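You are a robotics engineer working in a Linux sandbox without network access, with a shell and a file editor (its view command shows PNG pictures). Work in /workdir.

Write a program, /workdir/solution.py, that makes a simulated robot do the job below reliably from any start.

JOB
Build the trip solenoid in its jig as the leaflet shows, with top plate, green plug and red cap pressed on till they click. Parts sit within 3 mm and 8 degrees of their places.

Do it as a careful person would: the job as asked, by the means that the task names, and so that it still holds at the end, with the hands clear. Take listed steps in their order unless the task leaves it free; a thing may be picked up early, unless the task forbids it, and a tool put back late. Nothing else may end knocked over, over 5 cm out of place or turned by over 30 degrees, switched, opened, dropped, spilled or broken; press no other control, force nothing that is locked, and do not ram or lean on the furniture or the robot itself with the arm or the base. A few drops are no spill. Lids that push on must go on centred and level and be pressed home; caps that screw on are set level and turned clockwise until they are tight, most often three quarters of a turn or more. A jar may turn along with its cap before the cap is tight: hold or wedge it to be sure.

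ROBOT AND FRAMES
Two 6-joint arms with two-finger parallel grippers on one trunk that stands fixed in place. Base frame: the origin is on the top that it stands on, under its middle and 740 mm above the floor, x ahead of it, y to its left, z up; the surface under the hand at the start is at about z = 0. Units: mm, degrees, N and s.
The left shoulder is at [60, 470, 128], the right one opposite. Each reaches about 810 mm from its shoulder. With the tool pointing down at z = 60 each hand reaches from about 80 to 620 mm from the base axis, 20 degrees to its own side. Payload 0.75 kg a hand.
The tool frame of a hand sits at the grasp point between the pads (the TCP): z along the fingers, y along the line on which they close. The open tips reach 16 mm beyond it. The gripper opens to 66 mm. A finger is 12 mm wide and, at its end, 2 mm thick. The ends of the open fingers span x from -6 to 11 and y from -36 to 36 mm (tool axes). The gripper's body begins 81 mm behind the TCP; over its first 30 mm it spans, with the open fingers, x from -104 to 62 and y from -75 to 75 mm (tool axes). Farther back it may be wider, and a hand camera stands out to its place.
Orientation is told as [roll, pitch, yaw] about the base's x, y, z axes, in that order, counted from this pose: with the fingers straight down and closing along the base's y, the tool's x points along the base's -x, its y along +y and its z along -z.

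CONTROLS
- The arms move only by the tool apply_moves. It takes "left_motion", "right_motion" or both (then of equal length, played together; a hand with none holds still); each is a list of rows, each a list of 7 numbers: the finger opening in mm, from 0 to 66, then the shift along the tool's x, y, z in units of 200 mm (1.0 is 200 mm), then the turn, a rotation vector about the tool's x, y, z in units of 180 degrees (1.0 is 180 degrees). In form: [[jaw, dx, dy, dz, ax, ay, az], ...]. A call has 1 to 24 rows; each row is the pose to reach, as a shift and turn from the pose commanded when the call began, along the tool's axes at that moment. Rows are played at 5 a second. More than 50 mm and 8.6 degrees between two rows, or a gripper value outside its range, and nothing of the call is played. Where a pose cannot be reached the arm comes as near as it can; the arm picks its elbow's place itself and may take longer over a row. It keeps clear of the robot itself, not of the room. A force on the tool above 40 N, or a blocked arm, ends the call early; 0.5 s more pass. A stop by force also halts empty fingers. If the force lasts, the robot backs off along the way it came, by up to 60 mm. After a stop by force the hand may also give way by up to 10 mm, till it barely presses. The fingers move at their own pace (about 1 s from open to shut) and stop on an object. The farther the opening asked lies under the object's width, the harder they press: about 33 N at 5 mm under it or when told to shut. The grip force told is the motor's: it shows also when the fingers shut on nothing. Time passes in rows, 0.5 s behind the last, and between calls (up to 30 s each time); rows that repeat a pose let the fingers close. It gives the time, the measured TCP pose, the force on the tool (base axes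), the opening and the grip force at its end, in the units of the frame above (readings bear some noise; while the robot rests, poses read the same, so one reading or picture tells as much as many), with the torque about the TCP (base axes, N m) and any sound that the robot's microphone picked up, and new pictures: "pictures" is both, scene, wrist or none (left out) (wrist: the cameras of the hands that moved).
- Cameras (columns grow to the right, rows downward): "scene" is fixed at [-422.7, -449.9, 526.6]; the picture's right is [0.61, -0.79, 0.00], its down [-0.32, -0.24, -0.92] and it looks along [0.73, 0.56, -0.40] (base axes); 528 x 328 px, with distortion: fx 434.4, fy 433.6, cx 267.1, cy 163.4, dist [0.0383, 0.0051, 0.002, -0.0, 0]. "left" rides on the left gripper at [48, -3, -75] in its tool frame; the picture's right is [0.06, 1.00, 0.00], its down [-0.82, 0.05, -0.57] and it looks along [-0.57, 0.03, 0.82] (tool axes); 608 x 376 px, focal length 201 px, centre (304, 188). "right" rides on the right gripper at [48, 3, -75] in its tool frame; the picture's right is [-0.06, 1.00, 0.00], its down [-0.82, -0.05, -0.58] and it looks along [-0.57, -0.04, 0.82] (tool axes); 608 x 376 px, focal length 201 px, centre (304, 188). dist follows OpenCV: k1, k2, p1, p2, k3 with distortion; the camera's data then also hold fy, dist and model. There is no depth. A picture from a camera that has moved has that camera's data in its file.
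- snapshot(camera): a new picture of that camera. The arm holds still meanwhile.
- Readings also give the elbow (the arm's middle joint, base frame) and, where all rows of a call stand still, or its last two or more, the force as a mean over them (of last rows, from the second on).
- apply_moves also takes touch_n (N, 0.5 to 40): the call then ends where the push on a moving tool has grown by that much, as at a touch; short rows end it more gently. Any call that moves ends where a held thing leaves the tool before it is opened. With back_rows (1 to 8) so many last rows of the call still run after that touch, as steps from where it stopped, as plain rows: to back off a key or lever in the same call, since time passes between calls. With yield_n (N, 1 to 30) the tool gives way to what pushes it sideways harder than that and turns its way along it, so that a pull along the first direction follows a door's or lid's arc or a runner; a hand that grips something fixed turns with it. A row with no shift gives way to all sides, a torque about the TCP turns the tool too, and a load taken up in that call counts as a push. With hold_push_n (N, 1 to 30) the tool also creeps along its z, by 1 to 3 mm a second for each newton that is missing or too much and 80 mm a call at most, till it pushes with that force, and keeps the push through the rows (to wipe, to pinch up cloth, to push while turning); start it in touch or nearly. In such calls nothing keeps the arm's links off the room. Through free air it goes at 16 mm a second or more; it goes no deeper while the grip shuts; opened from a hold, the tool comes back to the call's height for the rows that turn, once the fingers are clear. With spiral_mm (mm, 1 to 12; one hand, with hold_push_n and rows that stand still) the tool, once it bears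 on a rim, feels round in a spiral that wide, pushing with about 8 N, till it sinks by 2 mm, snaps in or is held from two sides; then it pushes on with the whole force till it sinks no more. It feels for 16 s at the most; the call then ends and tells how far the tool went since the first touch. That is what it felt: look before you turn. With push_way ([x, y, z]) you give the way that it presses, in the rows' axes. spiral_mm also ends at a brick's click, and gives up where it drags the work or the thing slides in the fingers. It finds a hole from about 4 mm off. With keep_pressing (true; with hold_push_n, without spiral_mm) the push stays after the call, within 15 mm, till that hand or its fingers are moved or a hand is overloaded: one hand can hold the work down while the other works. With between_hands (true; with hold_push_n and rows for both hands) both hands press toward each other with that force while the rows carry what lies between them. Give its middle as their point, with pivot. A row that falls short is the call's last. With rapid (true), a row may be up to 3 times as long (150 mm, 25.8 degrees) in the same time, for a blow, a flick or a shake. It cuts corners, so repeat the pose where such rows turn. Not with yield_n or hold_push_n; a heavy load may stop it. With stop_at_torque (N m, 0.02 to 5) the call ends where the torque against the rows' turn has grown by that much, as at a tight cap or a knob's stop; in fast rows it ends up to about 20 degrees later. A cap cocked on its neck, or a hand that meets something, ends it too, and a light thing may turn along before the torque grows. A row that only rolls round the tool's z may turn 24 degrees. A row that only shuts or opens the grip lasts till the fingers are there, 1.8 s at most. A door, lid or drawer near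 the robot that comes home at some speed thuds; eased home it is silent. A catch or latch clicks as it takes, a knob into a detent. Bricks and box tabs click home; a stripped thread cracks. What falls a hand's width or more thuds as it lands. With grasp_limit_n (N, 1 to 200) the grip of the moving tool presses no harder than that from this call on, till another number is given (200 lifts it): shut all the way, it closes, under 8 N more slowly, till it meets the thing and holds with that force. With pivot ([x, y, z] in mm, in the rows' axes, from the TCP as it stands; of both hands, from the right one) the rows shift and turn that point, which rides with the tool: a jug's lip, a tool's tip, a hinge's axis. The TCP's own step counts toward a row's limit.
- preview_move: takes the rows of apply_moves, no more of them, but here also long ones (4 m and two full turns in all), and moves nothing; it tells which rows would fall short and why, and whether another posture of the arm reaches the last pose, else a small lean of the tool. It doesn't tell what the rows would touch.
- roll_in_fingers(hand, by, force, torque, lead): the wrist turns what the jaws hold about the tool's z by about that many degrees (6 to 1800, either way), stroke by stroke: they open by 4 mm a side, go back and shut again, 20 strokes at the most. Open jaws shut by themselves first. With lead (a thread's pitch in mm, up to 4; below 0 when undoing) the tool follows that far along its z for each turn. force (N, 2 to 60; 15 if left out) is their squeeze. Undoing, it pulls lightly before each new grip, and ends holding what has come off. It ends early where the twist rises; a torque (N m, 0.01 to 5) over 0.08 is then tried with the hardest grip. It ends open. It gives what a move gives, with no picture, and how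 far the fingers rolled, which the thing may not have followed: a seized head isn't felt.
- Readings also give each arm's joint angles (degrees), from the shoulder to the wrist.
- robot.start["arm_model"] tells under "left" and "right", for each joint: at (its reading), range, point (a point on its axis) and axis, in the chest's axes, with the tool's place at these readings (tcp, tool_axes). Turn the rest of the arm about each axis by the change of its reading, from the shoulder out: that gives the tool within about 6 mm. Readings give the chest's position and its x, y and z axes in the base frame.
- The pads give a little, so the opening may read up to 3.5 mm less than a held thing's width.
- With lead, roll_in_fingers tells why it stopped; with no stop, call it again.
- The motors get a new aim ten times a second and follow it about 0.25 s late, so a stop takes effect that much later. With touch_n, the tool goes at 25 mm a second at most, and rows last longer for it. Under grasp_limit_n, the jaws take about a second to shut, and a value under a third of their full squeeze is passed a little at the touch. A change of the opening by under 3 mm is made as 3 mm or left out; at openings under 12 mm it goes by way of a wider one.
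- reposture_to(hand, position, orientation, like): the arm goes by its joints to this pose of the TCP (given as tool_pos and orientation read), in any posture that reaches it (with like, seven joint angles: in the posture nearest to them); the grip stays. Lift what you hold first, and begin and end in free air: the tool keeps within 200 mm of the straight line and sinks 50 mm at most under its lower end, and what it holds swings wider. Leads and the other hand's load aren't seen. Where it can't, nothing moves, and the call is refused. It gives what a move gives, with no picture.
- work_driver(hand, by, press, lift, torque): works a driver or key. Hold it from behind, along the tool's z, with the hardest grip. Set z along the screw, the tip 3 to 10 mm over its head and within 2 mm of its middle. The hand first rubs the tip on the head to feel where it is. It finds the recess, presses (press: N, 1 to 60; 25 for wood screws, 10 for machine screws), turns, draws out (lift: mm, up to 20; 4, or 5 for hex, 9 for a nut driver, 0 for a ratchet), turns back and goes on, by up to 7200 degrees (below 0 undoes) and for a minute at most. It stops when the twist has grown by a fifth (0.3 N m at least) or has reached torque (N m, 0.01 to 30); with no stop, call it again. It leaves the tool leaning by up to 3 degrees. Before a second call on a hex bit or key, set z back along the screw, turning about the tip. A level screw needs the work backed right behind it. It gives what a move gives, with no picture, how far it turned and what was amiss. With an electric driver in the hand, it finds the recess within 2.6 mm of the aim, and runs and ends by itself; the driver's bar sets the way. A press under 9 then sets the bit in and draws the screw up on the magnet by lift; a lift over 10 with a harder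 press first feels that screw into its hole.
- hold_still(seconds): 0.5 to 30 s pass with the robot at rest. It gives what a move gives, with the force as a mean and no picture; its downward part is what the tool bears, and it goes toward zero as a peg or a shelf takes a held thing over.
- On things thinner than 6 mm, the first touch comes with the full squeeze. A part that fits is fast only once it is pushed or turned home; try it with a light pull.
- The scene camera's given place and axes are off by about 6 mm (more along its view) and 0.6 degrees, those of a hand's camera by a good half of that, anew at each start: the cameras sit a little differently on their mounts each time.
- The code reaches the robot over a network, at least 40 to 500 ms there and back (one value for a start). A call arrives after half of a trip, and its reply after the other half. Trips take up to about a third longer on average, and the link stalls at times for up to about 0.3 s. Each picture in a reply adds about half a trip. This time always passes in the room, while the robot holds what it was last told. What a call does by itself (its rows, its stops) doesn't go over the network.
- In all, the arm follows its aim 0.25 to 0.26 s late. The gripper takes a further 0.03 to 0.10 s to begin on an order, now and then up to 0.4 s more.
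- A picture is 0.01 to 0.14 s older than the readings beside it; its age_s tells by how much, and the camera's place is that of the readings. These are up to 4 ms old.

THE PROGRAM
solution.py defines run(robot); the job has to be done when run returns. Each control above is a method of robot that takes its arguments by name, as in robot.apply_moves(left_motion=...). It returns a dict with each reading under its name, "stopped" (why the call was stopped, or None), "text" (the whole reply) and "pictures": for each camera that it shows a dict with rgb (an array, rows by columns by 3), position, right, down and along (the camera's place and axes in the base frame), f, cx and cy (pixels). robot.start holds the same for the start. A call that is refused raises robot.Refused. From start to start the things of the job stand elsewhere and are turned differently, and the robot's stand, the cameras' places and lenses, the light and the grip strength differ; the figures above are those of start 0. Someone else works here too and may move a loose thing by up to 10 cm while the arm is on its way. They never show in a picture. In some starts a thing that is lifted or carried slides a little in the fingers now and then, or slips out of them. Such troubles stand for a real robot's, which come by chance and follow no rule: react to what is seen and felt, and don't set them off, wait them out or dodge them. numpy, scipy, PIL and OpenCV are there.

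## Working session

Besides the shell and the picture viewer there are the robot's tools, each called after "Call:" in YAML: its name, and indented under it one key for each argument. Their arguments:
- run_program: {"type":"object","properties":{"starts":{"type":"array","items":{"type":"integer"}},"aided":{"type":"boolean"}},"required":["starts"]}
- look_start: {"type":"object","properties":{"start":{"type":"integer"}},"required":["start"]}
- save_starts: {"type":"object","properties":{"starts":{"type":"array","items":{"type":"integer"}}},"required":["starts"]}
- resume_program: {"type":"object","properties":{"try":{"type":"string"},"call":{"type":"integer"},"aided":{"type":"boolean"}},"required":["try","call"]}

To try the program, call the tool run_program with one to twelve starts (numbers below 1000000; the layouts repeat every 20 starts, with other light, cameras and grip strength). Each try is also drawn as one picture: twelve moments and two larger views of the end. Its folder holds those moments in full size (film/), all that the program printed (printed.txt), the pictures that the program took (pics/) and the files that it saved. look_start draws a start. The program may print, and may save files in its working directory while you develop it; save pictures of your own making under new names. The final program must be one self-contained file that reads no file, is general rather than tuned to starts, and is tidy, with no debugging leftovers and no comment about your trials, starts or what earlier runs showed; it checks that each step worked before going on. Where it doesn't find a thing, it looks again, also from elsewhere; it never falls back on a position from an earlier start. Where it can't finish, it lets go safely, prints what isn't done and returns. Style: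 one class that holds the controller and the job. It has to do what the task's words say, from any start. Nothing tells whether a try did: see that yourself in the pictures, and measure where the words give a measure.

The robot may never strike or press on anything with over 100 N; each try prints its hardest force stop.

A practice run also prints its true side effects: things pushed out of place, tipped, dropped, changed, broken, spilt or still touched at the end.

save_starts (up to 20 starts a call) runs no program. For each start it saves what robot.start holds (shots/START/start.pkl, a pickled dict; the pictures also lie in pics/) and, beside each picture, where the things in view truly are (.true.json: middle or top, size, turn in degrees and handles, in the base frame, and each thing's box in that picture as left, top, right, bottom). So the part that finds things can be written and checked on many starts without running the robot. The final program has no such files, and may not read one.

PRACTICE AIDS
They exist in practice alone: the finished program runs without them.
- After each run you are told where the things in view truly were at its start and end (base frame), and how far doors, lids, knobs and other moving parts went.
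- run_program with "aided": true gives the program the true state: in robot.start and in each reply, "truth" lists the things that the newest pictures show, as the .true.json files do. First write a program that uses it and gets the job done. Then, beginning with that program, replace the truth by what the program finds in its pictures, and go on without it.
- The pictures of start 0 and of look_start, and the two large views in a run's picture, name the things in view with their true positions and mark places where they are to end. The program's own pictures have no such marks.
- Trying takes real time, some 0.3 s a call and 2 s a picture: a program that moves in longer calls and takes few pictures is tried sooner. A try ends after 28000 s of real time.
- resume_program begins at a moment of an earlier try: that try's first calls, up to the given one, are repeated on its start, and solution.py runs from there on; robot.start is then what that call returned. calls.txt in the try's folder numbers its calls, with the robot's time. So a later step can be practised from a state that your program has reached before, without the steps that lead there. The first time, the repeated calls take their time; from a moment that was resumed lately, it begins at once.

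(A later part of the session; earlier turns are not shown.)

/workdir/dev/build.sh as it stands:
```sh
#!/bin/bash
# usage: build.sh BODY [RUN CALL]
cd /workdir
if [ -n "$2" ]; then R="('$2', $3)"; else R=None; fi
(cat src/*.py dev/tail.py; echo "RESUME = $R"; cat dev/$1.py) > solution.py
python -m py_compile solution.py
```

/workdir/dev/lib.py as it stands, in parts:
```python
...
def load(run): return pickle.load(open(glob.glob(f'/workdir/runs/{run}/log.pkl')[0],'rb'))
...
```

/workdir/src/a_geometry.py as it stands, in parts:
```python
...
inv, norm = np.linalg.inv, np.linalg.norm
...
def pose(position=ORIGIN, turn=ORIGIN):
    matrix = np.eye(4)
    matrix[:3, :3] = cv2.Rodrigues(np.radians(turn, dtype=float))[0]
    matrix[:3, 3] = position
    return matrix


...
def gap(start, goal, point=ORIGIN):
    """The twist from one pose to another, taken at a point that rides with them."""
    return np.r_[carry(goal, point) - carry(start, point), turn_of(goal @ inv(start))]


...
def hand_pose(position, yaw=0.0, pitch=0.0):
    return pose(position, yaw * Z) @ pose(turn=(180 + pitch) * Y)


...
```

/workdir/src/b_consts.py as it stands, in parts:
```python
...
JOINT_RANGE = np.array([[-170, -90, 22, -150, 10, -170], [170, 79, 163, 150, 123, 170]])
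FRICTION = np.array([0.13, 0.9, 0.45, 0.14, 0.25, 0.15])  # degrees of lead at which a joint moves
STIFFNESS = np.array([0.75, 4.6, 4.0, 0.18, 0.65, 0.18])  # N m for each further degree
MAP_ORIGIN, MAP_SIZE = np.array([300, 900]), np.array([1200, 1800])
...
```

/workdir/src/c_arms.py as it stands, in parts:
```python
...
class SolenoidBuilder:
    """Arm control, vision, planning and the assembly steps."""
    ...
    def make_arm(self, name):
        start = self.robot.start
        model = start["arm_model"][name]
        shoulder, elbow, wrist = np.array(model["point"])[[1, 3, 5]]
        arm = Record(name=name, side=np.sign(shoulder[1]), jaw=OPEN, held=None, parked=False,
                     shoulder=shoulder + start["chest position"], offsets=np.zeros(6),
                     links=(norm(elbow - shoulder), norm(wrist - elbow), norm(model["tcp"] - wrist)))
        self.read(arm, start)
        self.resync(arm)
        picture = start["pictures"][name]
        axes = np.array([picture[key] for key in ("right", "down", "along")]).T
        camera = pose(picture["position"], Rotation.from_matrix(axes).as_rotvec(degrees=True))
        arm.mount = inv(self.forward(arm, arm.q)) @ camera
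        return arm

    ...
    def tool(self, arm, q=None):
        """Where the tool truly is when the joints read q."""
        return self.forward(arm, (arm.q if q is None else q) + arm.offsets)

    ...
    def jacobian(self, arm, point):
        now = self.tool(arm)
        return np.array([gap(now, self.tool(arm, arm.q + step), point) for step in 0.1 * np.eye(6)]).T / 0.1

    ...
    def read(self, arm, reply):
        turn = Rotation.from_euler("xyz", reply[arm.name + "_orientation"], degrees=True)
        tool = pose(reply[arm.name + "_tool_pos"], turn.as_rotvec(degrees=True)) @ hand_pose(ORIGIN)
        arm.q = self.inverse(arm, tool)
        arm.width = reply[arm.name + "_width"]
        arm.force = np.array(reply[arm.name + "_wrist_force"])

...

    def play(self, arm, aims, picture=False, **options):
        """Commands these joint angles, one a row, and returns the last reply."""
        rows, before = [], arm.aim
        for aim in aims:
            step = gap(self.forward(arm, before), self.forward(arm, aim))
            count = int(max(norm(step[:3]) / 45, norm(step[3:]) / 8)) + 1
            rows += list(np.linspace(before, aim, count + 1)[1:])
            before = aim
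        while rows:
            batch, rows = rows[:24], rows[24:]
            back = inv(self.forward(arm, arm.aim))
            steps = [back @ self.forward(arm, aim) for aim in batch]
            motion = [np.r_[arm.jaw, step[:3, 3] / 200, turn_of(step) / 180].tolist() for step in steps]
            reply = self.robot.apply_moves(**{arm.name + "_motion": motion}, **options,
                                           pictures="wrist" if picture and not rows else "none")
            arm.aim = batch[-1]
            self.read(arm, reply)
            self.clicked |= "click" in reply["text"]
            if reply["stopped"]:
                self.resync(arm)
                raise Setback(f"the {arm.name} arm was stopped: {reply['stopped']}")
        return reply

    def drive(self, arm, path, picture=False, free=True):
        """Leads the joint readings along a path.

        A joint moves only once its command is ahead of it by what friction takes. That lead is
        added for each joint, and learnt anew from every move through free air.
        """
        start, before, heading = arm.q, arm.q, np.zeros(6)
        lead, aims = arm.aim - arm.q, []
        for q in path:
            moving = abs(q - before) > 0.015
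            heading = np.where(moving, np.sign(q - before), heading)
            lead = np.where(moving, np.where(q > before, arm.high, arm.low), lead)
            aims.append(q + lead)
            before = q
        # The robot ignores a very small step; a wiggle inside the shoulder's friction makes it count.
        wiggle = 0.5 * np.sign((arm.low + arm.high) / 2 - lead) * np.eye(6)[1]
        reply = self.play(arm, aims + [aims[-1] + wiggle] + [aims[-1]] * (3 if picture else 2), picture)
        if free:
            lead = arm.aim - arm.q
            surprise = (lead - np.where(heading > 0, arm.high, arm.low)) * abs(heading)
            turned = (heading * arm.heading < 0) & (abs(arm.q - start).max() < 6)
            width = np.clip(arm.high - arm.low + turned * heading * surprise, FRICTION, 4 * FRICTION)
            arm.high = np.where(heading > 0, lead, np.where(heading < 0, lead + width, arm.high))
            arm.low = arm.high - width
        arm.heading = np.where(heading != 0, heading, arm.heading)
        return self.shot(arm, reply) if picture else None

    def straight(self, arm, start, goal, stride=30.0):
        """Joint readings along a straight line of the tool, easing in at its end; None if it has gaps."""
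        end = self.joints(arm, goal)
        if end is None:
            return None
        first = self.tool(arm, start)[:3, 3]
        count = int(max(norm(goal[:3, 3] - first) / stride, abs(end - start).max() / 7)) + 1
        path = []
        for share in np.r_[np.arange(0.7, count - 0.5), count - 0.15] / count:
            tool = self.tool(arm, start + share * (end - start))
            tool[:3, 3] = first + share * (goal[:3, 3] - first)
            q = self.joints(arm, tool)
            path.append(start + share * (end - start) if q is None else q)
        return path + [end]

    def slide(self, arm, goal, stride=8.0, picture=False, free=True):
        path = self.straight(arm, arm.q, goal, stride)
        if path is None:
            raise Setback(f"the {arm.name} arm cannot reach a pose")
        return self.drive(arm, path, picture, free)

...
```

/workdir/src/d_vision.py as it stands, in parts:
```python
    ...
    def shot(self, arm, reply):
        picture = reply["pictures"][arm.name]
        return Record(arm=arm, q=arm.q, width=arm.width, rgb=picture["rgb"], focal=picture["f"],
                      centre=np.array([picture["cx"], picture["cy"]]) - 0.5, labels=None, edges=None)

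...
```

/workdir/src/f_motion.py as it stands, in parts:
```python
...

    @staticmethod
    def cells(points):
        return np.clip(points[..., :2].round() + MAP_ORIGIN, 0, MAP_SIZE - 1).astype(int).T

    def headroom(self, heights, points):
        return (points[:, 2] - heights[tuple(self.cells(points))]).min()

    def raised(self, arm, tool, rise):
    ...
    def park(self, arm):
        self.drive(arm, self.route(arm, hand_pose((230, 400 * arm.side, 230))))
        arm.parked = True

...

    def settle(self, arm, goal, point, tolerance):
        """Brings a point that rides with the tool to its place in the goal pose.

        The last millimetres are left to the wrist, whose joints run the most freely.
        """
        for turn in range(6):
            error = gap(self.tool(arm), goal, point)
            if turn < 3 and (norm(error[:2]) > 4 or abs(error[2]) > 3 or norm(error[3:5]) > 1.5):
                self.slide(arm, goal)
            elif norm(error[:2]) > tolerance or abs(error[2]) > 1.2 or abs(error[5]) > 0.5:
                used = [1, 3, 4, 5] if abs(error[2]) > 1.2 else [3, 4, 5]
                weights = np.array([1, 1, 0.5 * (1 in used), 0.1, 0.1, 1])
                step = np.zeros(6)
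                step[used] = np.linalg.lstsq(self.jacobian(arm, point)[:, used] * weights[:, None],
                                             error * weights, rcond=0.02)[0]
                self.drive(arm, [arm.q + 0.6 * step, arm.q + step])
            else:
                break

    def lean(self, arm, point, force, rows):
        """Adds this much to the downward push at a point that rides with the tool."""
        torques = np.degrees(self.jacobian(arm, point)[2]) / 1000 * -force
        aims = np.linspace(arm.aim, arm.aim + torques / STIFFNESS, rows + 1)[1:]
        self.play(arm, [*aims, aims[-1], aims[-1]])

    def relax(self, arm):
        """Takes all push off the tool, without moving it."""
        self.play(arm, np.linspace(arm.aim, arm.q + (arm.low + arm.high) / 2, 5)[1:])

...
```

```bash
cd /workdir && rm -f pics/m.png; cat > dev/s1.py <<'EOF'
import pickle,numpy as np,cv2,sys
np.set_printoptions(precision=2, suppress=True, linewidth=200)
D=pickle.load(open(sys.argv[1],'rb'))
tags=[]
for d in D:
    if d[0] not in tags and d[0][0] not in('big','wait'): tags.append(d[0])
for t in tags:
    R=[d for d in D if d[0]==t]; jn=t[1]
    print(t,'dq',' '.join(f'{100*(d[4]-d[2])[jn]:.0f}' for d in R))
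    print('    lead',' '.join(f'{100*(d[3]-d[4])[jn]:.0f}' for d in R))
    print('    other joints max|dq|',np.abs([d[4]-d[2] for d in R]).max(0))
for d in D:
    if d[0][0] in('big','wait'): print(d[0],'dq',d[4]-d[2],'lead',d[3]-d[4],d[5])
EOF
python dev/s1.py runs/013_start10/steps.pkl
```

```text
('wiggle2', 3) dq 4 14 19 0 7 5 32 -1 10 0 -0 -4 -0 9 -4 -32 -10 -4 -19 0 -4 -26 -5 -0
    lead -19 -23 -31 -21 -18 -14 -36 -24 -25 -15 -25 -31 -41 -60 -66 -44 -43 -50 -41 -51 -58 -42 -47 -57
    other joints max|dq| [0.09 0.1  0.16 0.32 0.32 0.09]
('wiggle2', 4) dq 14 14 10 -16 24 19 18 23 -9 13 -0 -4 -7 -18 8 -47 6 -11 5 -24 25 -25 -21 -19
    lead 5 1 1 28 14 5 -2 -15 4 1 -9 -14 -17 -9 -27 10 -6 -5 -20 -6 -41 -26 -16 -7
    other joints max|dq| [0.05 0.08 0.24 0.14 0.47 0.1 ]
('wiggle6', 3) dq 0 0 0 40 0 -4 0 36 5 19 -5 -17 -10 -4 -9 -10 0 -0 -21 -7 0 -29 -2 0
    lead -26 -16 -7 -36 -26 -12 -3 -28 -24 -32 -37 -30 -30 -36 -37 -38 -48 -58 -47 -50 -60 -41 -49 -59
    other joints max|dq| [0.07 0.09 0.18 0.4  0.43 0.43]
('wiggle6', 4) dq -1 11 40 4 -3 0 -7 5 23 19 -1 -30 6 -16 -5 9 -22 -8 -30 13 -15 -33 9 -13
    lead -3 -5 -34 -28 -16 -6 11 15 2 -6 -15 5 -12 -5 -10 -29 -17 -19 1 -22 -17 6 -14 -11
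    other joints max|dq| [0.05 0.07 0.23 0.36 0.4  0.45]
('none', 3) dq -9 -0 45 -0 -0 -0 36 0 -0 5 0 0 0 0 -5 9 -53 -0 -5 5 0 0 -58 -0
    lead -12 -2 -36 -26 -16 -6 -32 -22 -12 -7 -17 -27 -37 -47 -52 -71 -28 -38 -43 -58 -68 -78 -29 -39
    other joints max|dq| [0.09 0.1  0.15 0.58 0.13 0.11]
('none', 4) dq -1 1 3 0 7 44 0 0 -6 -4 -4 16 10 0 4 3 -6 -9 4 -29 -10 -13 1 4
    lead 2 11 18 28 31 -3 7 16 32 45 39 13 -7 -17 -31 -44 -48 -49 -64 -45 -46 -43 -54 -68
    other joints max|dq| [0.04 0.14 0.17 0.16 0.44 0.12]
('big', 0) dq [ 0.84  0.92 -0.45  1.13  0.28  0.79] lead [ 0.21  0.49 -0.41 -0.39  0.25  0.16] [-9.4 12.3 -4.6]
('wait', 0) dq [ 0.02  0.05 -0.11 -0.    0.05 -0.08] lead [ 0.18  0.44 -0.31 -0.39  0.2   0.23] [-7.5 11.6 -4.6]
('wait', 0) dq [ 0.06  0.03 -0.05 -0.05 -0.07  0.06] lead [ 0.12  0.41 -0.26 -0.34  0.26  0.17] [-5.6  9.3 -2.4]
('big', 1) dq [-0.55 -0.    0.43 -1.   -0.55 -0.5 ] lead [-0.33 -1.59  0.71 -0.34 -0.39 -0.33] [  7.5 -10.7   2.6]
('wait', 1) dq [-0.   -0.03  0.07 -0.   -0.04 -0.  ] lead [-0.32 -1.56  0.64 -0.34 -0.35 -0.33] [  6.9 -11.1   3.4]
('wait', 1) dq [ 0.02 -0.03  0.06 -0.09  0.03  0.02] lead [-0.34 -1.53  0.58 -0.25 -0.38 -0.35] [ 5.9 -8.8  1.6]
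('big', 2) dq [ 0.55  0.18 -0.74  0.93  0.95  0.49] lead [ 0.11  0.29 -0.07 -0.18 -0.13  0.16] [-8.3 12.8 -5.8]
('wait', 2) dq [ 0.    0.03 -0.09  0.    0.06  0.  ] lead [ 0.11  0.26  0.01 -0.18 -0.19  0.16] [-8.3 11.1 -3.9]
('wait', 2) dq [ 0.05  0.02 -0.05 -0.05 -0.05  0.05] lead [ 0.06  0.24  0.06 -0.13 -0.13  0.1 ] [-6.1  9.8 -4. ]
('big', 3) dq [-0.87 -0.03  0.59 -0.52 -0.85 -0.84] lead [-0.07 -1.72  0.87 -0.61 -0.48 -0.06] [ 6.9 -9.6  1.9]
('wait', 3) dq [-0.04 -0.02 -0.01 -0.    0.03 -0.04] lead [-0.03 -1.7   0.88 -0.61 -0.51 -0.02] [ 4.8 -6.9  0.6]
('wait', 3) dq [ 0.   -0.09  0.11 -0.05 -0.11  0.  ] lead [-0.03 -1.61  0.76 -0.56 -0.41 -0.03] [ 4.6 -5.5  0.3]
```

```bash
cd /workdir && cat > dev/body2.py <<'EOF'
def body(j):
    rng=np.random.default_rng(1); D=[]
    for arm in j.arms:
        j.slide(arm, hand_pose((230, j.tool(arm)[1, 3], 240)), 35); j.park(arm)
    arm=j.arms[0]
    j.slide(arm,hand_pose((280,150,200),-90),30); j.slide(arm,hand_pose((300,60,170),-90),8)
    def rec(tag,aims):
        a0,q0=arm.aim.copy(),arm.q.copy(); r=j.play(arm,aims); D.append((tag,a0,q0,arm.aim.copy(),arm.q.copy(),arm.force,np.array(r['left_joint angles'])))
    E=np.eye(6); B=E[3]+E[4]
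    mid=arm.q+(arm.low+arm.high)/2; j.play(arm,[mid]*3); base=mid.copy()
    for mode in ('back0.7','back1.0','back1.5','back3','slowback','wig.3','wig.7','wigslow','spin6'):
        base=mid-B*1.0; j.play(arm,[base-B*2,base,base,base])
        for k in range(12):
            base=base+B*rng.uniform(.08,.25); a=base
            if mode.startswith('back'):
                b=a-B*float(mode[4:]); aims=[b,b,a,a,a]
            elif mode=='slowback': aims=[a-B*1.5,a-B*1.5,a-B,a-B*.5,a,a,a]
            elif mode=='wigslow': w=.7*E[1]; aims=[a+w,a+w,a,a,a]
            elif mode=='spin6': w=6*E[5]; aims=[a+w,a+w,a,a,a]
            else: aims=[a,a+float(mode[3:])*E[1],a,a,a]
            rec((mode,3),aims)
    pickle.dump(D,open('steps.pkl','wb'))
EOF
dev/build.sh body2
cat > dev/s1.py <<'EOF'
import pickle,numpy as np,cv2,sys
np.set_printoptions(precision=2, suppress=True, linewidth=200)
D=pickle.load(open(sys.argv[1],'rb'))
tags=[]
for d in D:
    if d[0] not in tags: tags.append(d[0])
for t in tags:
    R=[d for d in D if d[0]==t]; L=np.array([d[3]-d[4] for d in R])
    print(t[0],'mean',L.mean(0),'sd',L.std(0))
    for jn in (3,4): print('    lead',jn,' '.join(f'{100*l[jn]:.0f}' for l in L))
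EOF
```

```text
(no output)
```

Call:
run_program:
  starts: [10]
  aided: true

```text
start 10: the program ran to its end; ended at 212 s after 124 calls; force stops 0; side effects: none; picture: runs/014_start10/film.png
truly, at the start (base frame, mm): iron core middle [394.0, 145.0, 16.0], turned 83.0 degrees; return spring middle [299.0, 371.0, 8.0], turned 137.0 degrees; solenoid coil middle [133.0, 211.0, 24.0], turned 111.0 degrees; solenoid plunger middle [294.0, 251.0, 24.0], turned 31.0 degrees; top plate middle [155.0, 38.0, 8.0], turned 106.0 degrees; terminal plug middle [166.0, 117.0, 7.0], turned -2.0 degrees; striker cap middle [274.0, -228.0, 9.0], turned 133.0 degrees; solenoid yoke middle [292.0, 100.0, 41.0], turned -90.0 degrees; leaflet middle [540.0, 65.0, 133.0], turned -94.0 degrees
truly, at the end (base frame, mm): iron core middle [394.0, 145.0, 16.0], turned 83.0 degrees; return spring middle [299.0, 371.0, 8.0], turned 137.0 degrees; solenoid coil middle [133.0, 211.0, 24.0], turned 111.0 degrees; solenoid plunger middle [294.0, 251.0, 24.0], turned 31.0 degrees; top plate middle [155.0, 38.0, 8.0], turned 106.0 degrees; terminal plug middle [166.0, 117.0, 7.0], turned -2.0 degrees; striker cap middle [274.0, -228.0, 9.0], turned 133.0 degrees; solenoid yoke middle [292.0, 100.0, 41.0], turned -90.0 degrees; leaflet middle [540.0, 65.0, 133.0], turned -94.0 degrees
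calls 124 t 211.7 cpu 1 seated []
```

```bash
cd /workdir && python dev/s1.py runs/014_start10/steps.pkl
```

```text
back0.7 mean [ 0.06 -0.42  0.08 -0.26  0.14  0.11] sd [0.02 0.03 0.08 0.12 0.22 0.02]
    lead 3 -22 -19 -16 -35 -32 -13 -46 -41 -27 -1 -28 -37
    lead 4 -24 21 -26 28 23 28 38 46 18 12 -11 16
back1.0 mean [ 0.03 -0.45 -0.03 -0.27  0.25  0.19] sd [0.04 0.03 0.14 0.14 0.2  0.05]
    lead 3 -27 -51 -32 -7 -22 -18 -42 -37 -0 -20 -26 -35
    lead 4 5 37 -5 5 5 58 6 44 35 30 47 31
back1.5 mean [ 0.   -0.44  0.04 -0.2   0.2   0.21] sd [0.03 0.04 0.09 0.11 0.26 0.04]
    lead 3 -6 -32 -34 -7 -34 -4 -25 -20 -10 -30 -19 -23
    lead 4 61 -3 56 8 -11 23 20 19 45 -30 13 40
back3 mean [ 0.06 -0.46  0.11 -0.3   0.02  0.19] sd [0.03 0.03 0.11 0.07 0.21 0.08]
    lead 3 -41 -30 -23 -31 -38 -22 -43 -30 -20 -25 -34 -25
    lead 4 26 9 31 -19 17 7 -23 -32 12 -27 24 7
slowback mean [ 0.03 -0.44 -0.02 -0.31  0.22  0.18] sd [0.02 0.02 0.06 0.17 0.17 0.09]
    lead 3 -58 -56 -26 -17 -54 -19 -20 -47 -15 -9 -34 -17
    lead 4 20 6 39 18 49 -9 22 25 46 18 -5 29
wig.3 mean [ 0.02 -0.49  0.15 -0.26 -0.02  0.16] sd [0.02 0.03 0.06 0.12 0.17 0.03]
    lead 3 -20 -11 -49 -29 -28 -15 -40 -27 -36 -17 -6 -34
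    lead 4 7 17 -3 22 -22 -14 1 -11 23 -26 -21 6
wig.7 mean [ 0.03 -0.52  0.07 -0.41 -0.08  0.28] sd [0.02 0.03 0.12 0.07 0.17 0.03]
    lead 3 -47 -47 -35 -43 -31 -40 -43 -47 -24 -48 -42 -46
    lead 4 12 5 -15 32 -7 -0 -21 -25 -20 -12 -13 -28
wigslow mean [ 0.06 -0.57  0.06 -0.42 -0.03  0.29] sd [0.06 0.04 0.16 0.06 0.14 0.09]
    lead 3 -43 -49 -42 -48 -44 -46 -41 -40 -39 -43 -25 -42
    lead 4 2 -20 -30 -2 9 8 -5 3 22 -20 -2 -3
spin6 mean [ 0.   -0.57  0.09 -0.37  0.03 -0.08] sd [0.03 0.03 0.06 0.09 0.1  0.13]
    lead 3 -37 -43 -47 -49 -40 -43 -13 -32 -36 -44 -32 -31
    lead 4 -2 -6 -8 11 13 18 14 10 -16 -3 2 -5
```

```bash
cd /workdir && python - <<'EOF'
p='src/c_arms.py'; s=open(p).read()
a=s.index("    @staticmethod\n    def resync"); b=s.index("    def play(")
s=s[:a]+'''    @staticmethod
    def resync(arm):
        """Starts the book-keeping of the commanded pose afresh from the readings."""
        arm.aim, arm.sag = arm.q.copy(), np.zeros(6)
        arm.doubt = np.array([np.diag([1.0, (0.25 * width) ** 2]) for width in FRICTION])

'''+s[b:]
s=s.replace("offsets=np.zeros(6),\n","offsets=np.zeros(6), friction=FRICTION,\n")
a=s.index("    def drive("); b=s.index("    def straight(")
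s=s[:a]+'''    def drive(self, arm, path, picture=False, free=True):
        """Leads the joint readings along a path.

        A joint moves only once its command is ahead of it by its sag and its friction. That lead
        is added for each joint that is to move, and learnt anew from every move through free air.
        """
        start, before, heading, aims = arm.q, arm.q, np.zeros(6), []
        for q in path:
            heading = np.where(abs(q - before) > 0.015, np.sign(q - before), heading)
            aims.append(q + arm.sag + heading * arm.friction)
            before = q
        # The robot skips a very small step. A step inside the shoulder's friction makes it count.
        last, rest = aims[-1], aims[-1].copy()
        rest[1] = before[1] + arm.sag[1] - 0.4 * arm.friction[1] * (heading[1] or np.sign(arm.aim - arm.q - arm.sag)[1])
        if not heading[1]:
            for aim in aims:
                aim[1] = arm.aim[1]
        reply = self.play(arm, aims + [last] * int(abs(heading[1])) + [rest] * (3 if picture else 2), picture)
        if free:
            self.learn(arm, last - arm.q, heading, abs(arm.q - start)[1:5].max())
        return self.shot(arm, reply) if picture else None

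    @staticmethod
    def learn(arm, lead, heading, travelled):
        """A Kalman step on each joint's sag and friction, from the lead that it came to rest with."""
        arm.doubt = arm.doubt + np.multiply.outer((SCATTER * (0.2 + 0.2 * travelled)) ** 2, np.diag([1, 0.05]))
        rule = np.c_[abs(heading), heading]
        spread = np.einsum("jab,jb->ja", arm.doubt, rule)
        gain = spread / ((spread * rule).sum(1) + SCATTER ** 2)[:, None]
        surprise = lead - arm.sag - heading * arm.friction
        arm.sag = arm.sag + gain[:, 0] * surprise
        arm.friction = np.clip(arm.friction + gain[:, 1] * surprise, 0.4 * FRICTION, 2 * FRICTION)
        arm.doubt = arm.doubt - gain[:, :, None] * spread[:, None]

'''+s[b:]
open(p,'w').write(s)
p='src/b_consts.py'; s=open(p).read()
s=s.replace('''FRICTION = np.array([0.13, 0.9, 0.45, 0.14, 0.25, 0.15])  # degrees of lead at which a joint moves
''','''FRICTION = np.array([0.15, 0.95, 0.45, 0.13, 0.18, 0.15])  # degrees of lead at which a joint moves
SCATTER = np.array([0.06, 0.1, 0.12, 0.08, 0.14, 0.08])  # degrees by which it misses its mark
''')
open(p,'w').write(s)
p='src/f_motion.py'; s=open(p).read()
a=s.index("    def settle("); b=s.index("    def lean(")
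s=s[:a]+'''    def settle(self, arm, goal, point, tolerance):
        """Brings a point that rides with the tool to its place in the goal pose.

        The last millimetres are left to the wrist, whose joints run the most freely.
        """
        for turn in range(12):
            error = gap(self.tool(arm), goal, point)
            if turn < 3 and (norm(error[:2]) > 4.5 or abs(error[2]) > 5 or norm(error[3:5]) > 1.6):
                self.slide(arm, goal)
                continue
            used = [1, 3, 4, 5] if abs(error[2]) > 1.3 else [3, 4, 5]
            weights = np.array([1, 1, 0.5 * (1 in used), 0.05, 0.05, 0.7])
            effects, step = self.jacobian(arm, point) * weights[:, None], np.zeros(6)
            step[used] = np.linalg.lstsq(effects[:, used], error * weights, rcond=0.02)[0]
            step[norm(effects * step, axis=0) < tolerance] = 0
            if not step.any():
                break
            self.drive(arm, [arm.q + step])

'''+s[b:]
s=s.replace("arm.q + (arm.low + arm.high) / 2","arm.q + arm.sag")
open(p,'w').write(s)
EOF
cat > dev/body3.py <<'EOF'
def body(j):
    rng=np.random.default_rng(1); D=[]
    for arm in j.arms:
        j.slide(arm, hand_pose((230, j.tool(arm)[1, 3], 240)), 35); j.park(arm)
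    for arm in j.arms:
        R=[];C=[];E=[];B=[]
        j.slide(arm,hand_pose((260,150*arm.side,200),-90*arm.side),30)
        for k in range(10):
            g=hand_pose((rng.uniform(200,300),rng.uniform(0,100)*arm.side,rng.uniform(130,160)),-90*arm.side)
            j.slide(arm,pose(40*Z)@g,20); j.slide(arm,g); B.append(gap(j.tool(arm),g,30*Z))
            g=pose(rng.normal(0,1,3))@g; n=j.robot.n
            j.settle(arm,g,30*Z,.3); C.append(j.robot.n-n); R.append(gap(j.tool(arm),g,30*Z))
            q0=arm.q; j.drive(arm,[q0+np.eye(6)[1]*.9],free=False); E.append(arm.q-q0)
        print(arm.name,'calls',C,'big rms',np.sqrt((np.array(B)**2).mean(0)),'\n  rms',np.sqrt((np.array(R)**2).mean(0)),'dip',np.mean(E,0),np.std(E,0),'\n  sag',arm.sag,'fr',arm.friction)
        j.park(arm)
EOF
dev/build.sh body3
```

```text
(no output)
```

Call:
run_program:
  starts: [10,11,15]
  aided: true

```text
start 10: the program ran to its end; ended at 258 s after 151 calls; force stops 0; side effects: none; picture: runs/015_start10/film.png
truly, at the start (base frame, mm): iron core middle [394.0, 145.0, 16.0], turned 83.0 degrees; return spring middle [299.0, 371.0, 8.0], turned 137.0 degrees; solenoid coil middle [133.0, 211.0, 24.0], turned 111.0 degrees; solenoid plunger middle [294.0, 251.0, 24.0], turned 31.0 degrees; top plate middle [155.0, 38.0, 8.0], turned 106.0 degrees; terminal plug middle [166.0, 117.0, 7.0], turned -2.0 degrees; striker cap middle [274.0, -228.0, 9.0], turned 133.0 degrees; solenoid yoke middle [292.0, 100.0, 41.0], turned -90.0 degrees; leaflet middle [540.0, 65.0, 133.0], turned -94.0 degrees
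truly, at the end (base frame, mm): iron core middle [394.0, 145.0, 16.0], turned 83.0 degrees; return spring middle [299.0, 371.0, 8.0], turned 137.0 degrees; solenoid coil middle [133.0, 211.0, 24.0], turned 111.0 degrees; solenoid plunger middle [294.0, 251.0, 24.0], turned 31.0 degrees; top plate middle [155.0, 38.0, 8.0], turned 106.0 degrees; terminal plug middle [166.0, 117.0, 7.0], turned -2.0 degrees; striker cap middle [274.0, -228.0, 9.0], turned 133.0 degrees; solenoid yoke middle [292.0, 100.0, 41.0], turned -90.0 degrees
left calls [2, 10, 5, 6, 1, 3, 6, 2, 1, 2] big rms [0.98 1.4  1.23 0.2  0.15 0.13] 
  rms [0.17 0.18 0.69 0.28 0.43 0.17] dip [ 0.04  0.75  0.   -0.05 -0.08  0.07] [0.06 0.14 0.11 0.08 0.16 0.09] 
  sag [ 0.12 -0.68 -0.14 -0.52  0.06  0.27] fr [0.06 1.11 0.33 0.06 0.07 0.13]
right calls [4, 8, 8, 4, 5, 4, 4, 4, 2, 1] big rms [0.43 0.75 1.86 0.15 0.08 0.1 ] 
  rms [0.18 0.16 0.7  0.33 0.33 0.13] dip [-0.03  0.75  0.02 -0.03 -0.    0.01] [0.05 0.2  0.05 0.03 0.19 0.05] 
  sag [-0.17 -0.14 -0.25  0.45  0.25 -0.31] fr [0.07 1.09 0.29 0.06 0.12 0.07]
calls 151 t 257.9 cpu 1 seated []

start 11: the program ran to its end; ended at 292 s after 172 calls; force stops 0; side effects: none; picture: runs/015_start11/film.png
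truly, at the start (base frame, mm): iron core middle [255.0, 126.0, 16.0], turned -3.0 degrees; return spring middle [376.0, 297.0, 8.0], turned -54.0 degrees; solenoid coil middle [326.0, 229.0, 24.0], turned -180.0 degrees; solenoid plunger middle [280.0, 194.0, 24.0], turned 11.0 degrees; top plate middle [402.0, -42.0, 8.0], turned -159.0 degrees; terminal plug middle [202.0, 24.0, 7.0], turned -168.0 degrees; striker cap middle [271.0, 54.0, 9.0], turned -86.0 degrees; solenoid yoke middle [342.0, 100.0, 41.0], turned -90.0 degrees; leaflet middle [612.0, 115.0, 133.0], turned -74.0 degrees
truly, at the end (base frame, mm): iron core middle [255.0, 126.0, 16.0], turned -3.0 degrees; return spring middle [376.0, 297.0, 8.0], turned -54.0 degrees; solenoid coil middle [326.0, 229.0, 24.0], turned -180.0 degrees; solenoid plunger middle [280.0, 194.0, 24.0], turned 11.0 degrees; top plate middle [402.0, -42.0, 8.0], turned -159.0 degrees; terminal plug middle [202.0, 24.0, 7.0], turned -168.0 degrees; striker cap middle [271.0, 54.0, 9.0], turned -86.0 degrees; solenoid yoke middle [342.0, 100.0, 41.0], turned -90.0 degrees
left calls [7, 9, 2, 2, 7, 12, 9, 3, 3, 1] big rms [1.12 0.82 1.54 0.22 0.13 0.21] 
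  rms [0.14 0.21 0.89 0.35 0.33 0.15] dip [ 0.02  0.73  0.03 -0.04 -0.02  0.  ] [0.04 0.19 0.1  0.07 0.18 0.08] 
  sag [ 0.07 -0.32 -0.16 -0.25  0.11  0.05] fr [0.06 0.96 0.18 0.07 0.07 0.08]
right calls [0, 2, 2, 12, 2, 3, 6, 6, 6, 9] big rms [1.36 0.91 1.45 0.22 0.16 0.18] 
  rms [0.3  0.13 0.59 0.26 0.49 0.17] dip [-0.01  0.7   0.01 -0.02 -0.04 -0.08] [0.02 0.19 0.06 0.1  0.16 0.11] 
  sag [-0.11  0.11 -0.33  0.29  0.14  0.08] fr [0.06 1.38 0.24 0.07 0.07 0.06]
calls 172 t 291.7 cpu 1 seated []

start 15: the program ran to its end; ended at 319 s after 207 calls; force stops 0; side effects: none; picture: runs/015_start15/film.png
truly, at the start (base frame, mm): iron core middle [106.0, -14.0, 16.0], turned -18.0 degrees; return spring middle [227.0, 64.0, 8.0], turned -14.0 degrees; solenoid coil middle [303.0, 205.0, 24.0], turned 76.0 degrees; solenoid plunger middle [385.0, -168.0, 24.0], turned 13.0 degrees; top plate middle [193.0, -108.0, 8.0], turned 5.0 degrees; terminal plug middle [293.0, 89.0, 7.0], turned 104.0 degrees; striker cap middle [490.0, -197.0, 9.0], turned -16.0 degrees; leaflet middle [509.0, 108.0, 133.0], turned -82.0 degrees; solenoid yoke middle [292.0, 0.0, 41.0], turned -90.0 degrees
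truly, at the end (base frame, mm): iron core middle [106.0, -14.0, 16.0], turned -18.0 degrees; return spring middle [227.0, 64.0, 8.0], turned -14.0 degrees; solenoid coil middle [303.0, 205.0, 24.0], turned 76.0 degrees; solenoid plunger middle [385.0, -168.0, 24.0], turned 13.0 degrees; top plate middle [193.0, -108.0, 8.0], turned 5.0 degrees; terminal plug middle [293.0, 89.0, 7.0], turned 104.0 degrees; striker cap middle [490.0, -197.0, 9.0], turned -16.0 degrees; leaflet middle [509.0, 108.0, 133.0], turned -82.0 degrees
left calls [12, 4, 7, 12, 5, 4, 2, 12, 11, 12] big rms [1.67 1.96 1.45 0.2  0.2  0.12] 
  rms [0.56 0.38 0.91 0.7  0.57 0.19] dip [-0.01  0.84 -0.13 -0.04  0.11  0.02] [0.11 0.24 0.26 0.08 0.17 0.06] 
  sag [ 0.06 -0.34 -0.16 -0.28 -0.4   0.19] fr [0.11 1.25 0.18 0.11 0.08 0.17]
right calls [12, 2, 4, 9, 11, 2, 1, 2, 2, 12] big rms [0.6  1.06 1.63 0.24 0.14 0.13] 
  rms [0.15 0.77 1.03 0.45 0.2  0.13] dip [ 0.03  0.81 -0.1  -0.01  0.12  0.06] [0.09 0.17 0.15 0.11 0.19 0.11] 
  sag [-0.08 -0.64 -0.18  0.52 -0.15 -0.23] fr [0.11 1.06 0.18 0.08 0.09 0.13]
calls 207 t 319.4 cpu 1 seated []
```

```bash
cd /workdir && cat > dev/s2.py <<'EOF'
exec(open('/workdir/dev/lib.py').read())
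st=load('011_start21')[0]; j=SolenoidBuilder(Record(start=st)); arm=j.arms[0]
for f in ('runs/013_start10/steps.pkl','runs/014_start10/steps.pkl'):
    D=pickle.load(open(f,'rb'))
    Q=np.array([d[4] for d in D]); R=np.array([d[6] for d in D])[:,[0,1,3,4,5,6]]
    print('slopes',[round(np.polyfit(Q[:,i],R[:,i],1)[0],1) for i in range(6)],Q[0],R[0])
    sg=np.array([-1,1,1,-1,1,-1]); E=Q-R*sg; print('sd',E.std(0),'mean',E.mean(0))
    tags=[]
    for d in D:
        if d[0] not in tags and d[0][0] not in('big','wait'): tags.append(d[0])
    for t in tags:
        I=[i for i,d in enumerate(D) if d[0]==t]
        A=np.array([D[i][3] for i in I]); L=A-R[I]*sg-E.mean(0)
        if f.startswith('runs/013'): print(t,'joint',' '.join(f'{10*x:.0f}' for x in R[I][:,t[1]]-R[I][0,t[1]]),'| others ptp',np.ptp(R[I],axis=0))
        else: print(t,'sd lead by joints',L.std(0),'ptp',np.ptp(R[I],axis=0))
EOF
python dev/s2.py
```

```text
slopes [np.float64(-1.0), np.float64(1.0), np.float64(0.9), np.float64(-1.0), np.float64(1.0), np.float64(-0.9)] [-59.67  35.34  56.34  -0.21  88.56  30.23] [ 59.7  24.1  67.6   0.2  88.6 -30.2]
sd [0.03 0.04 0.07 0.04 0.06 0.04] mean [  0.01  11.25 -11.25  -0.02  -0.03  -0.04]
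('wiggle2', 3) joint 0 -1 -4 -4 -4 -5 -8 -8 -9 -9 -9 -9 -9 -9 -9 -5 -4 -4 -2 -2 -2 1 1 2 | others ptp [0.1 0.3 0.3 1.1 0.5 0.1]
('wiggle2', 4) joint 0 1 1 1 2 3 6 8 8 9 9 8 8 6 6 2 3 3 2 0 3 0 -3 -4 | others ptp [0.1 0.2 0.5 0.3 1.3 0. ]
('wiggle6', 3) joint 0 0 0 -4 -4 -4 -4 -7 -7 -10 -9 -7 -6 -6 -5 -4 -4 -4 -2 -1 -1 2 2 2 | others ptp [0.1 0.2 0.5 1.2 0.5 0.5]
('wiggle6', 4) joint 0 0 5 5 5 5 5 5 7 10 10 7 7 5 5 7 4 3 0 1 0 -3 -2 -4 | others ptp [0.2 0.  0.3 0.3 1.4 0.7]
('none', 3) joint 0 0 -4 -4 -4 -4 -8 -8 -8 -8 -8 -8 -8 -8 -8 -8 -3 -3 -3 -3 -3 -3 3 3 | others ptp [0.2 0.  0.2 1.1 0.2 0.1]
('none', 4) joint 0 1 1 1 1 6 6 6 6 6 6 6 7 8 8 8 8 8 8 4 4 2 2 2 | others ptp [0.1 0.1 0.4 0.2 0.8 0. ]
slopes [np.float64(-0.7), np.float64(0.7), np.float64(0.8), np.float64(-1.0), np.float64(1.0), np.float64(-0.9)] [-59.54  35.08  56.61  -1.13  87.57  30.4 ] [ 59.5  23.8  67.8   1.1  87.6 -30.4]
sd [0.03 0.04 0.06 0.04 0.05 0.04] mean [  0.02  11.24 -11.26  -0.02  -0.03  -0.03]
('back0.7', 3) sd lead by joints [0.   0.05 0.05 0.12 0.21 0.04] ptp [0.  0.1 0.1 2.  1.9 0.1]
('back1.0', 3) sd lead by joints [0.04 0.03 0.14 0.13 0.2  0.05] ptp [0.1 0.1 0.3 1.8 1.4 0.1]
('back1.5', 3) sd lead by joints [0.03 0.04 0.08 0.1  0.26 0.  ] ptp [0.1 0.1 0.3 2.  2.5 0. ]
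('back3', 3) sd lead by joints [0.04 0.   0.11 0.07 0.21 0.07] ptp [0.1 0.  0.3 1.8 2.1 0.3]
('slowback', 3) sd lead by joints [0.   0.04 0.04 0.16 0.17 0.09] ptp [0.  0.1 0.1 1.6 2.1 0.3]
('wig.3', 3) sd lead by joints [0.04 0.   0.06 0.12 0.17 0.  ] ptp [0.1 0.  0.2 2.  2.  0. ]
('wig.7', 3) sd lead by joints [0.   0.03 0.11 0.07 0.16 0.  ] ptp [0.  0.1 0.3 1.9 2.4 0. ]
('wigslow', 3) sd lead by joints [0.06 0.   0.12 0.08 0.13 0.08] ptp [0.2 0.  0.4 1.6 1.6 0.2]
('spin6', 3) sd lead by joints [0.04 0.   0.05 0.08 0.12 0.13] ptp [0.1 0.  0.1 1.9 1.9 0.4]
```

```bash
cd /workdir && cat > dev/body3.py <<'EOF'
def body(j):
    rng=np.random.default_rng(1); E=np.eye(6)
    for arm in j.arms:
        j.slide(arm, hand_pose((230, j.tool(arm)[1, 3], 240)), 35); j.park(arm)
    arm=j.arms[0]
    j.slide(arm,hand_pose((260,150,200),-90),30)
    g=hand_pose((280,50,150),-90)
    j.slide(arm,g); j.slide(arm,pose(20*Z)@g); j.slide(arm,g)
    for rows in (1,3,8):
        U=[];Dn=[];W=[]
        for k in range(8):
            for sg,L in ((1,Dn),(-1,U)):
                q0=arm.q; a=q0+arm.sag; j.play(arm,[a,a]); q1=arm.q; W.append(q1-q0)
                b=a+sg*E[1]*(arm.friction[1]+.9); e=a+sg*E[1]*arm.friction[1]*.8
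                j.play(arm,list(np.linspace(e,b,rows+1)[int(rows==1):])+[b,b]); L.append(arm.q-q1)
        print(rows,'down',np.mean(Dn,0),np.std(Dn,0),'\n  up',np.mean(U,0),np.std(U,0),'\n  centre',np.std(W,0))
    print(arm.sag,arm.friction)
    # full band of each small joint: slow ramp out and back, with the shoulder stepping inside its band
    for jn in (4,3):
        a=arm.q+arm.sag; q0=arm.q; out=[]
        for k,d in enumerate([0,.1,.2,.3,.4,.5,.6,.7,.8,.7,.6,.5,.4,.3,.2,.1,0,-.1,-.2,-.3,-.4,-.4,-.4,-.4,-.4,-.4,-.4,-.4,-.4]):
            b=a+d*E[jn]+.25*(-1)**k*E[1]; j.play(arm,[b,b]); out.append(f'{10*d:.0f}:{100*(arm.q-q0)[jn]:.0f}')
        print(jn,' '.join(out))
EOF
dev/build.sh body3
```

```text
(no output)
```

Call:
run_program:
  starts: [10,15]
  aided: true

```text
start 10: the program ran to its end; ended at 223 s after 162 calls; force stops 0; side effects: none; picture: runs/016_start10/film.png
truly, at the start (base frame, mm): iron core middle [394.0, 145.0, 16.0], turned 83.0 degrees; return spring middle [299.0, 371.0, 8.0], turned 137.0 degrees; solenoid coil middle [133.0, 211.0, 24.0], turned 111.0 degrees; solenoid plunger middle [294.0, 251.0, 24.0], turned 31.0 degrees; top plate middle [155.0, 38.0, 8.0], turned 106.0 degrees; terminal plug middle [166.0, 117.0, 7.0], turned -2.0 degrees; striker cap middle [274.0, -228.0, 9.0], turned 133.0 degrees; solenoid yoke middle [292.0, 100.0, 41.0], turned -90.0 degrees; leaflet middle [540.0, 65.0, 133.0], turned -94.0 degrees
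truly, at the end (base frame, mm): iron core middle [394.0, 145.0, 16.0], turned 83.0 degrees; return spring middle [299.0, 371.0, 8.0], turned 137.0 degrees; solenoid coil middle [133.0, 211.0, 24.0], turned 111.0 degrees; solenoid plunger middle [294.0, 251.0, 24.0], turned 31.0 degrees; top plate middle [155.0, 38.0, 8.0], turned 106.0 degrees; terminal plug middle [166.0, 117.0, 7.0], turned -2.0 degrees; striker cap middle [274.0, -228.0, 9.0], turned 133.0 degrees; solenoid yoke middle [292.0, 100.0, 41.0], turned -90.0 degrees; leaflet middle [540.0, 65.0, 133.0], turned -94.0 degrees
1 down [-0.02  0.85  0.07  0.04 -0.   -0.02] [0.04 0.12 0.1  0.11 0.09 0.06] 
  up [ 0.02 -0.94  0.   -0.02  0.01  0.01] [0.02 0.1  0.08 0.04 0.08 0.04] 
  centre [0.03 0.03 0.08 0.04 0.1  0.04]
3 down [ 0.02  0.8   0.11 -0.02 -0.14  0.04] [0.03 0.11 0.08 0.09 0.05 0.06] 
  up [ 0.   -0.93  0.03  0.06  0.04 -0.  ] [0.01 0.1  0.05 0.05 0.1  0.02] 
  centre [0.03 0.02 0.05 0.04 0.07 0.03]
8 down [0.01 0.87 0.03 0.02 0.01 0.01] [0.03 0.12 0.12 0.06 0.14 0.05] 
  up [-0.   -0.86  0.01  0.08  0.13  0.01] [0.03 0.09 0.06 0.06 0.08 0.03] 
  centre [0.02 0.04 0.05 0.05 0.07 0.03]
[ 0.07 -0.86  0.19 -0.42 -0.05  0.19] [0.06 1.19 0.26 0.05 0.11 0.13]
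4 0:5 1:44 2:36 3:44 4:34 5:60 6:76 7:85 8:79 7:99 6:78 5:56 4:56 3:35 2:26 1:41 0:22 -1:19 -2:6 -3:-7 -4:-41 -4:-43 -4:-43 -4:-36 -4:-36 -4:-17 -4:-30 -4:-17 -4:-43
3 0:-0 1:14 2:18 3:31 4:32 5:50 6:62 7:64 8:86 7:63 6:54 5:58 4:45 3:27 2:22 1:-0 0:-5 -1:-4 -2:-13 -3:-36 -4:-32 -4:-54 -4:-31 -4:-49 -4:-32 -4:-41 -4:-41 -4:-40 -4:-46
calls 162 t 223.1 cpu 0 seated []

start 15: the program ran to its end; ended at 215 s after 162 calls; force stops 0; side effects: none; picture: runs/016_start15/film.png
truly, at the start (base frame, mm): iron core middle [106.0, -14.0, 16.0], turned -18.0 degrees; return spring middle [227.0, 64.0, 8.0], turned -14.0 degrees; solenoid coil middle [303.0, 205.0, 24.0], turned 76.0 degrees; solenoid plunger middle [385.0, -168.0, 24.0], turned 13.0 degrees; top plate middle [193.0, -108.0, 8.0], turned 5.0 degrees; terminal plug middle [293.0, 89.0, 7.0], turned 104.0 degrees; striker cap middle [490.0, -197.0, 9.0], turned -16.0 degrees; leaflet middle [509.0, 108.0, 133.0], turned -82.0 degrees; solenoid yoke middle [292.0, 0.0, 41.0], turned -90.0 degrees
truly, at the end (base frame, mm): iron core middle [106.0, -14.0, 16.0], turned -18.0 degrees; return spring middle [227.0, 64.0, 8.0], turned -14.0 degrees; solenoid coil middle [303.0, 205.0, 24.0], turned 76.0 degrees; solenoid plunger middle [385.0, -168.0, 24.0], turned 13.0 degrees; top plate middle [193.0, -108.0, 8.0], turned 5.0 degrees; terminal plug middle [293.0, 89.0, 7.0], turned 104.0 degrees; solenoid yoke middle [292.0, 0.0, 41.0], turned -90.0 degrees; leaflet middle [509.0, 108.0, 133.0], turned -82.0 degrees
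1 down [-0.02  1.08 -0.02  0.02  0.03 -0.01] [0.04 0.17 0.07 0.05 0.11 0.02] 
  up [-0.02 -0.63 -0.2   0.11  0.03 -0.01] [0.02 0.28 0.14 0.11 0.18 0.06] 
  centre [0.05 0.03 0.17 0.05 0.18 0.04]
3 down [-0.01  1.02  0.01  0.06  0.09 -0.02] [0.02 0.16 0.12 0.04 0.16 0.05] 
  up [-0.03 -0.65 -0.05  0.11 -0.01 -0.02] [0.05 0.16 0.1  0.07 0.14 0.03] 
  centre [0.06 0.05 0.18 0.05 0.22 0.05]
8 down [-0.    1.07 -0.1   0.05 -0.03 -0.03] [0.04 0.16 0.15 0.08 0.24 0.05] 
  up [-0.02 -0.44 -0.22  0.09  0.12 -0.02] [0.05 0.13 0.14 0.03 0.17 0.06] 
  centre [0.05 0.07 0.11 0.08 0.18 0.03]
[ 0.06 -0.35 -0.04 -0.23 -0.13  0.02] [0.11 1.19 0.18 0.07 0.07 0.15]
4 0:-2 1:12 2:18 3:38 4:36 5:58 6:60 7:70 8:82 7:76 6:73 5:57 4:51 3:59 2:16 1:44 0:10 -1:1 -2:-12 -3:-20 -4:-54 -4:-23 -4:-54 -4:-7 -4:-35 -4:7 -4:-15 -4:-4 -4:8
3 0:-9 1:17 2:7 3:25 4:34 5:56 6:66 7:62 8:80 7:81 6:72 5:76 4:63 3:62 2:44 1:40 0:16 -1:-2 -2:-24 -3:-29 -4:-48 -4:-29 -4:-51 -4:-29 -4:-34 -4:-47 -4:-42 -4:-55 -4:-33
calls 162 t 215.2 cpu 0 seated []
```

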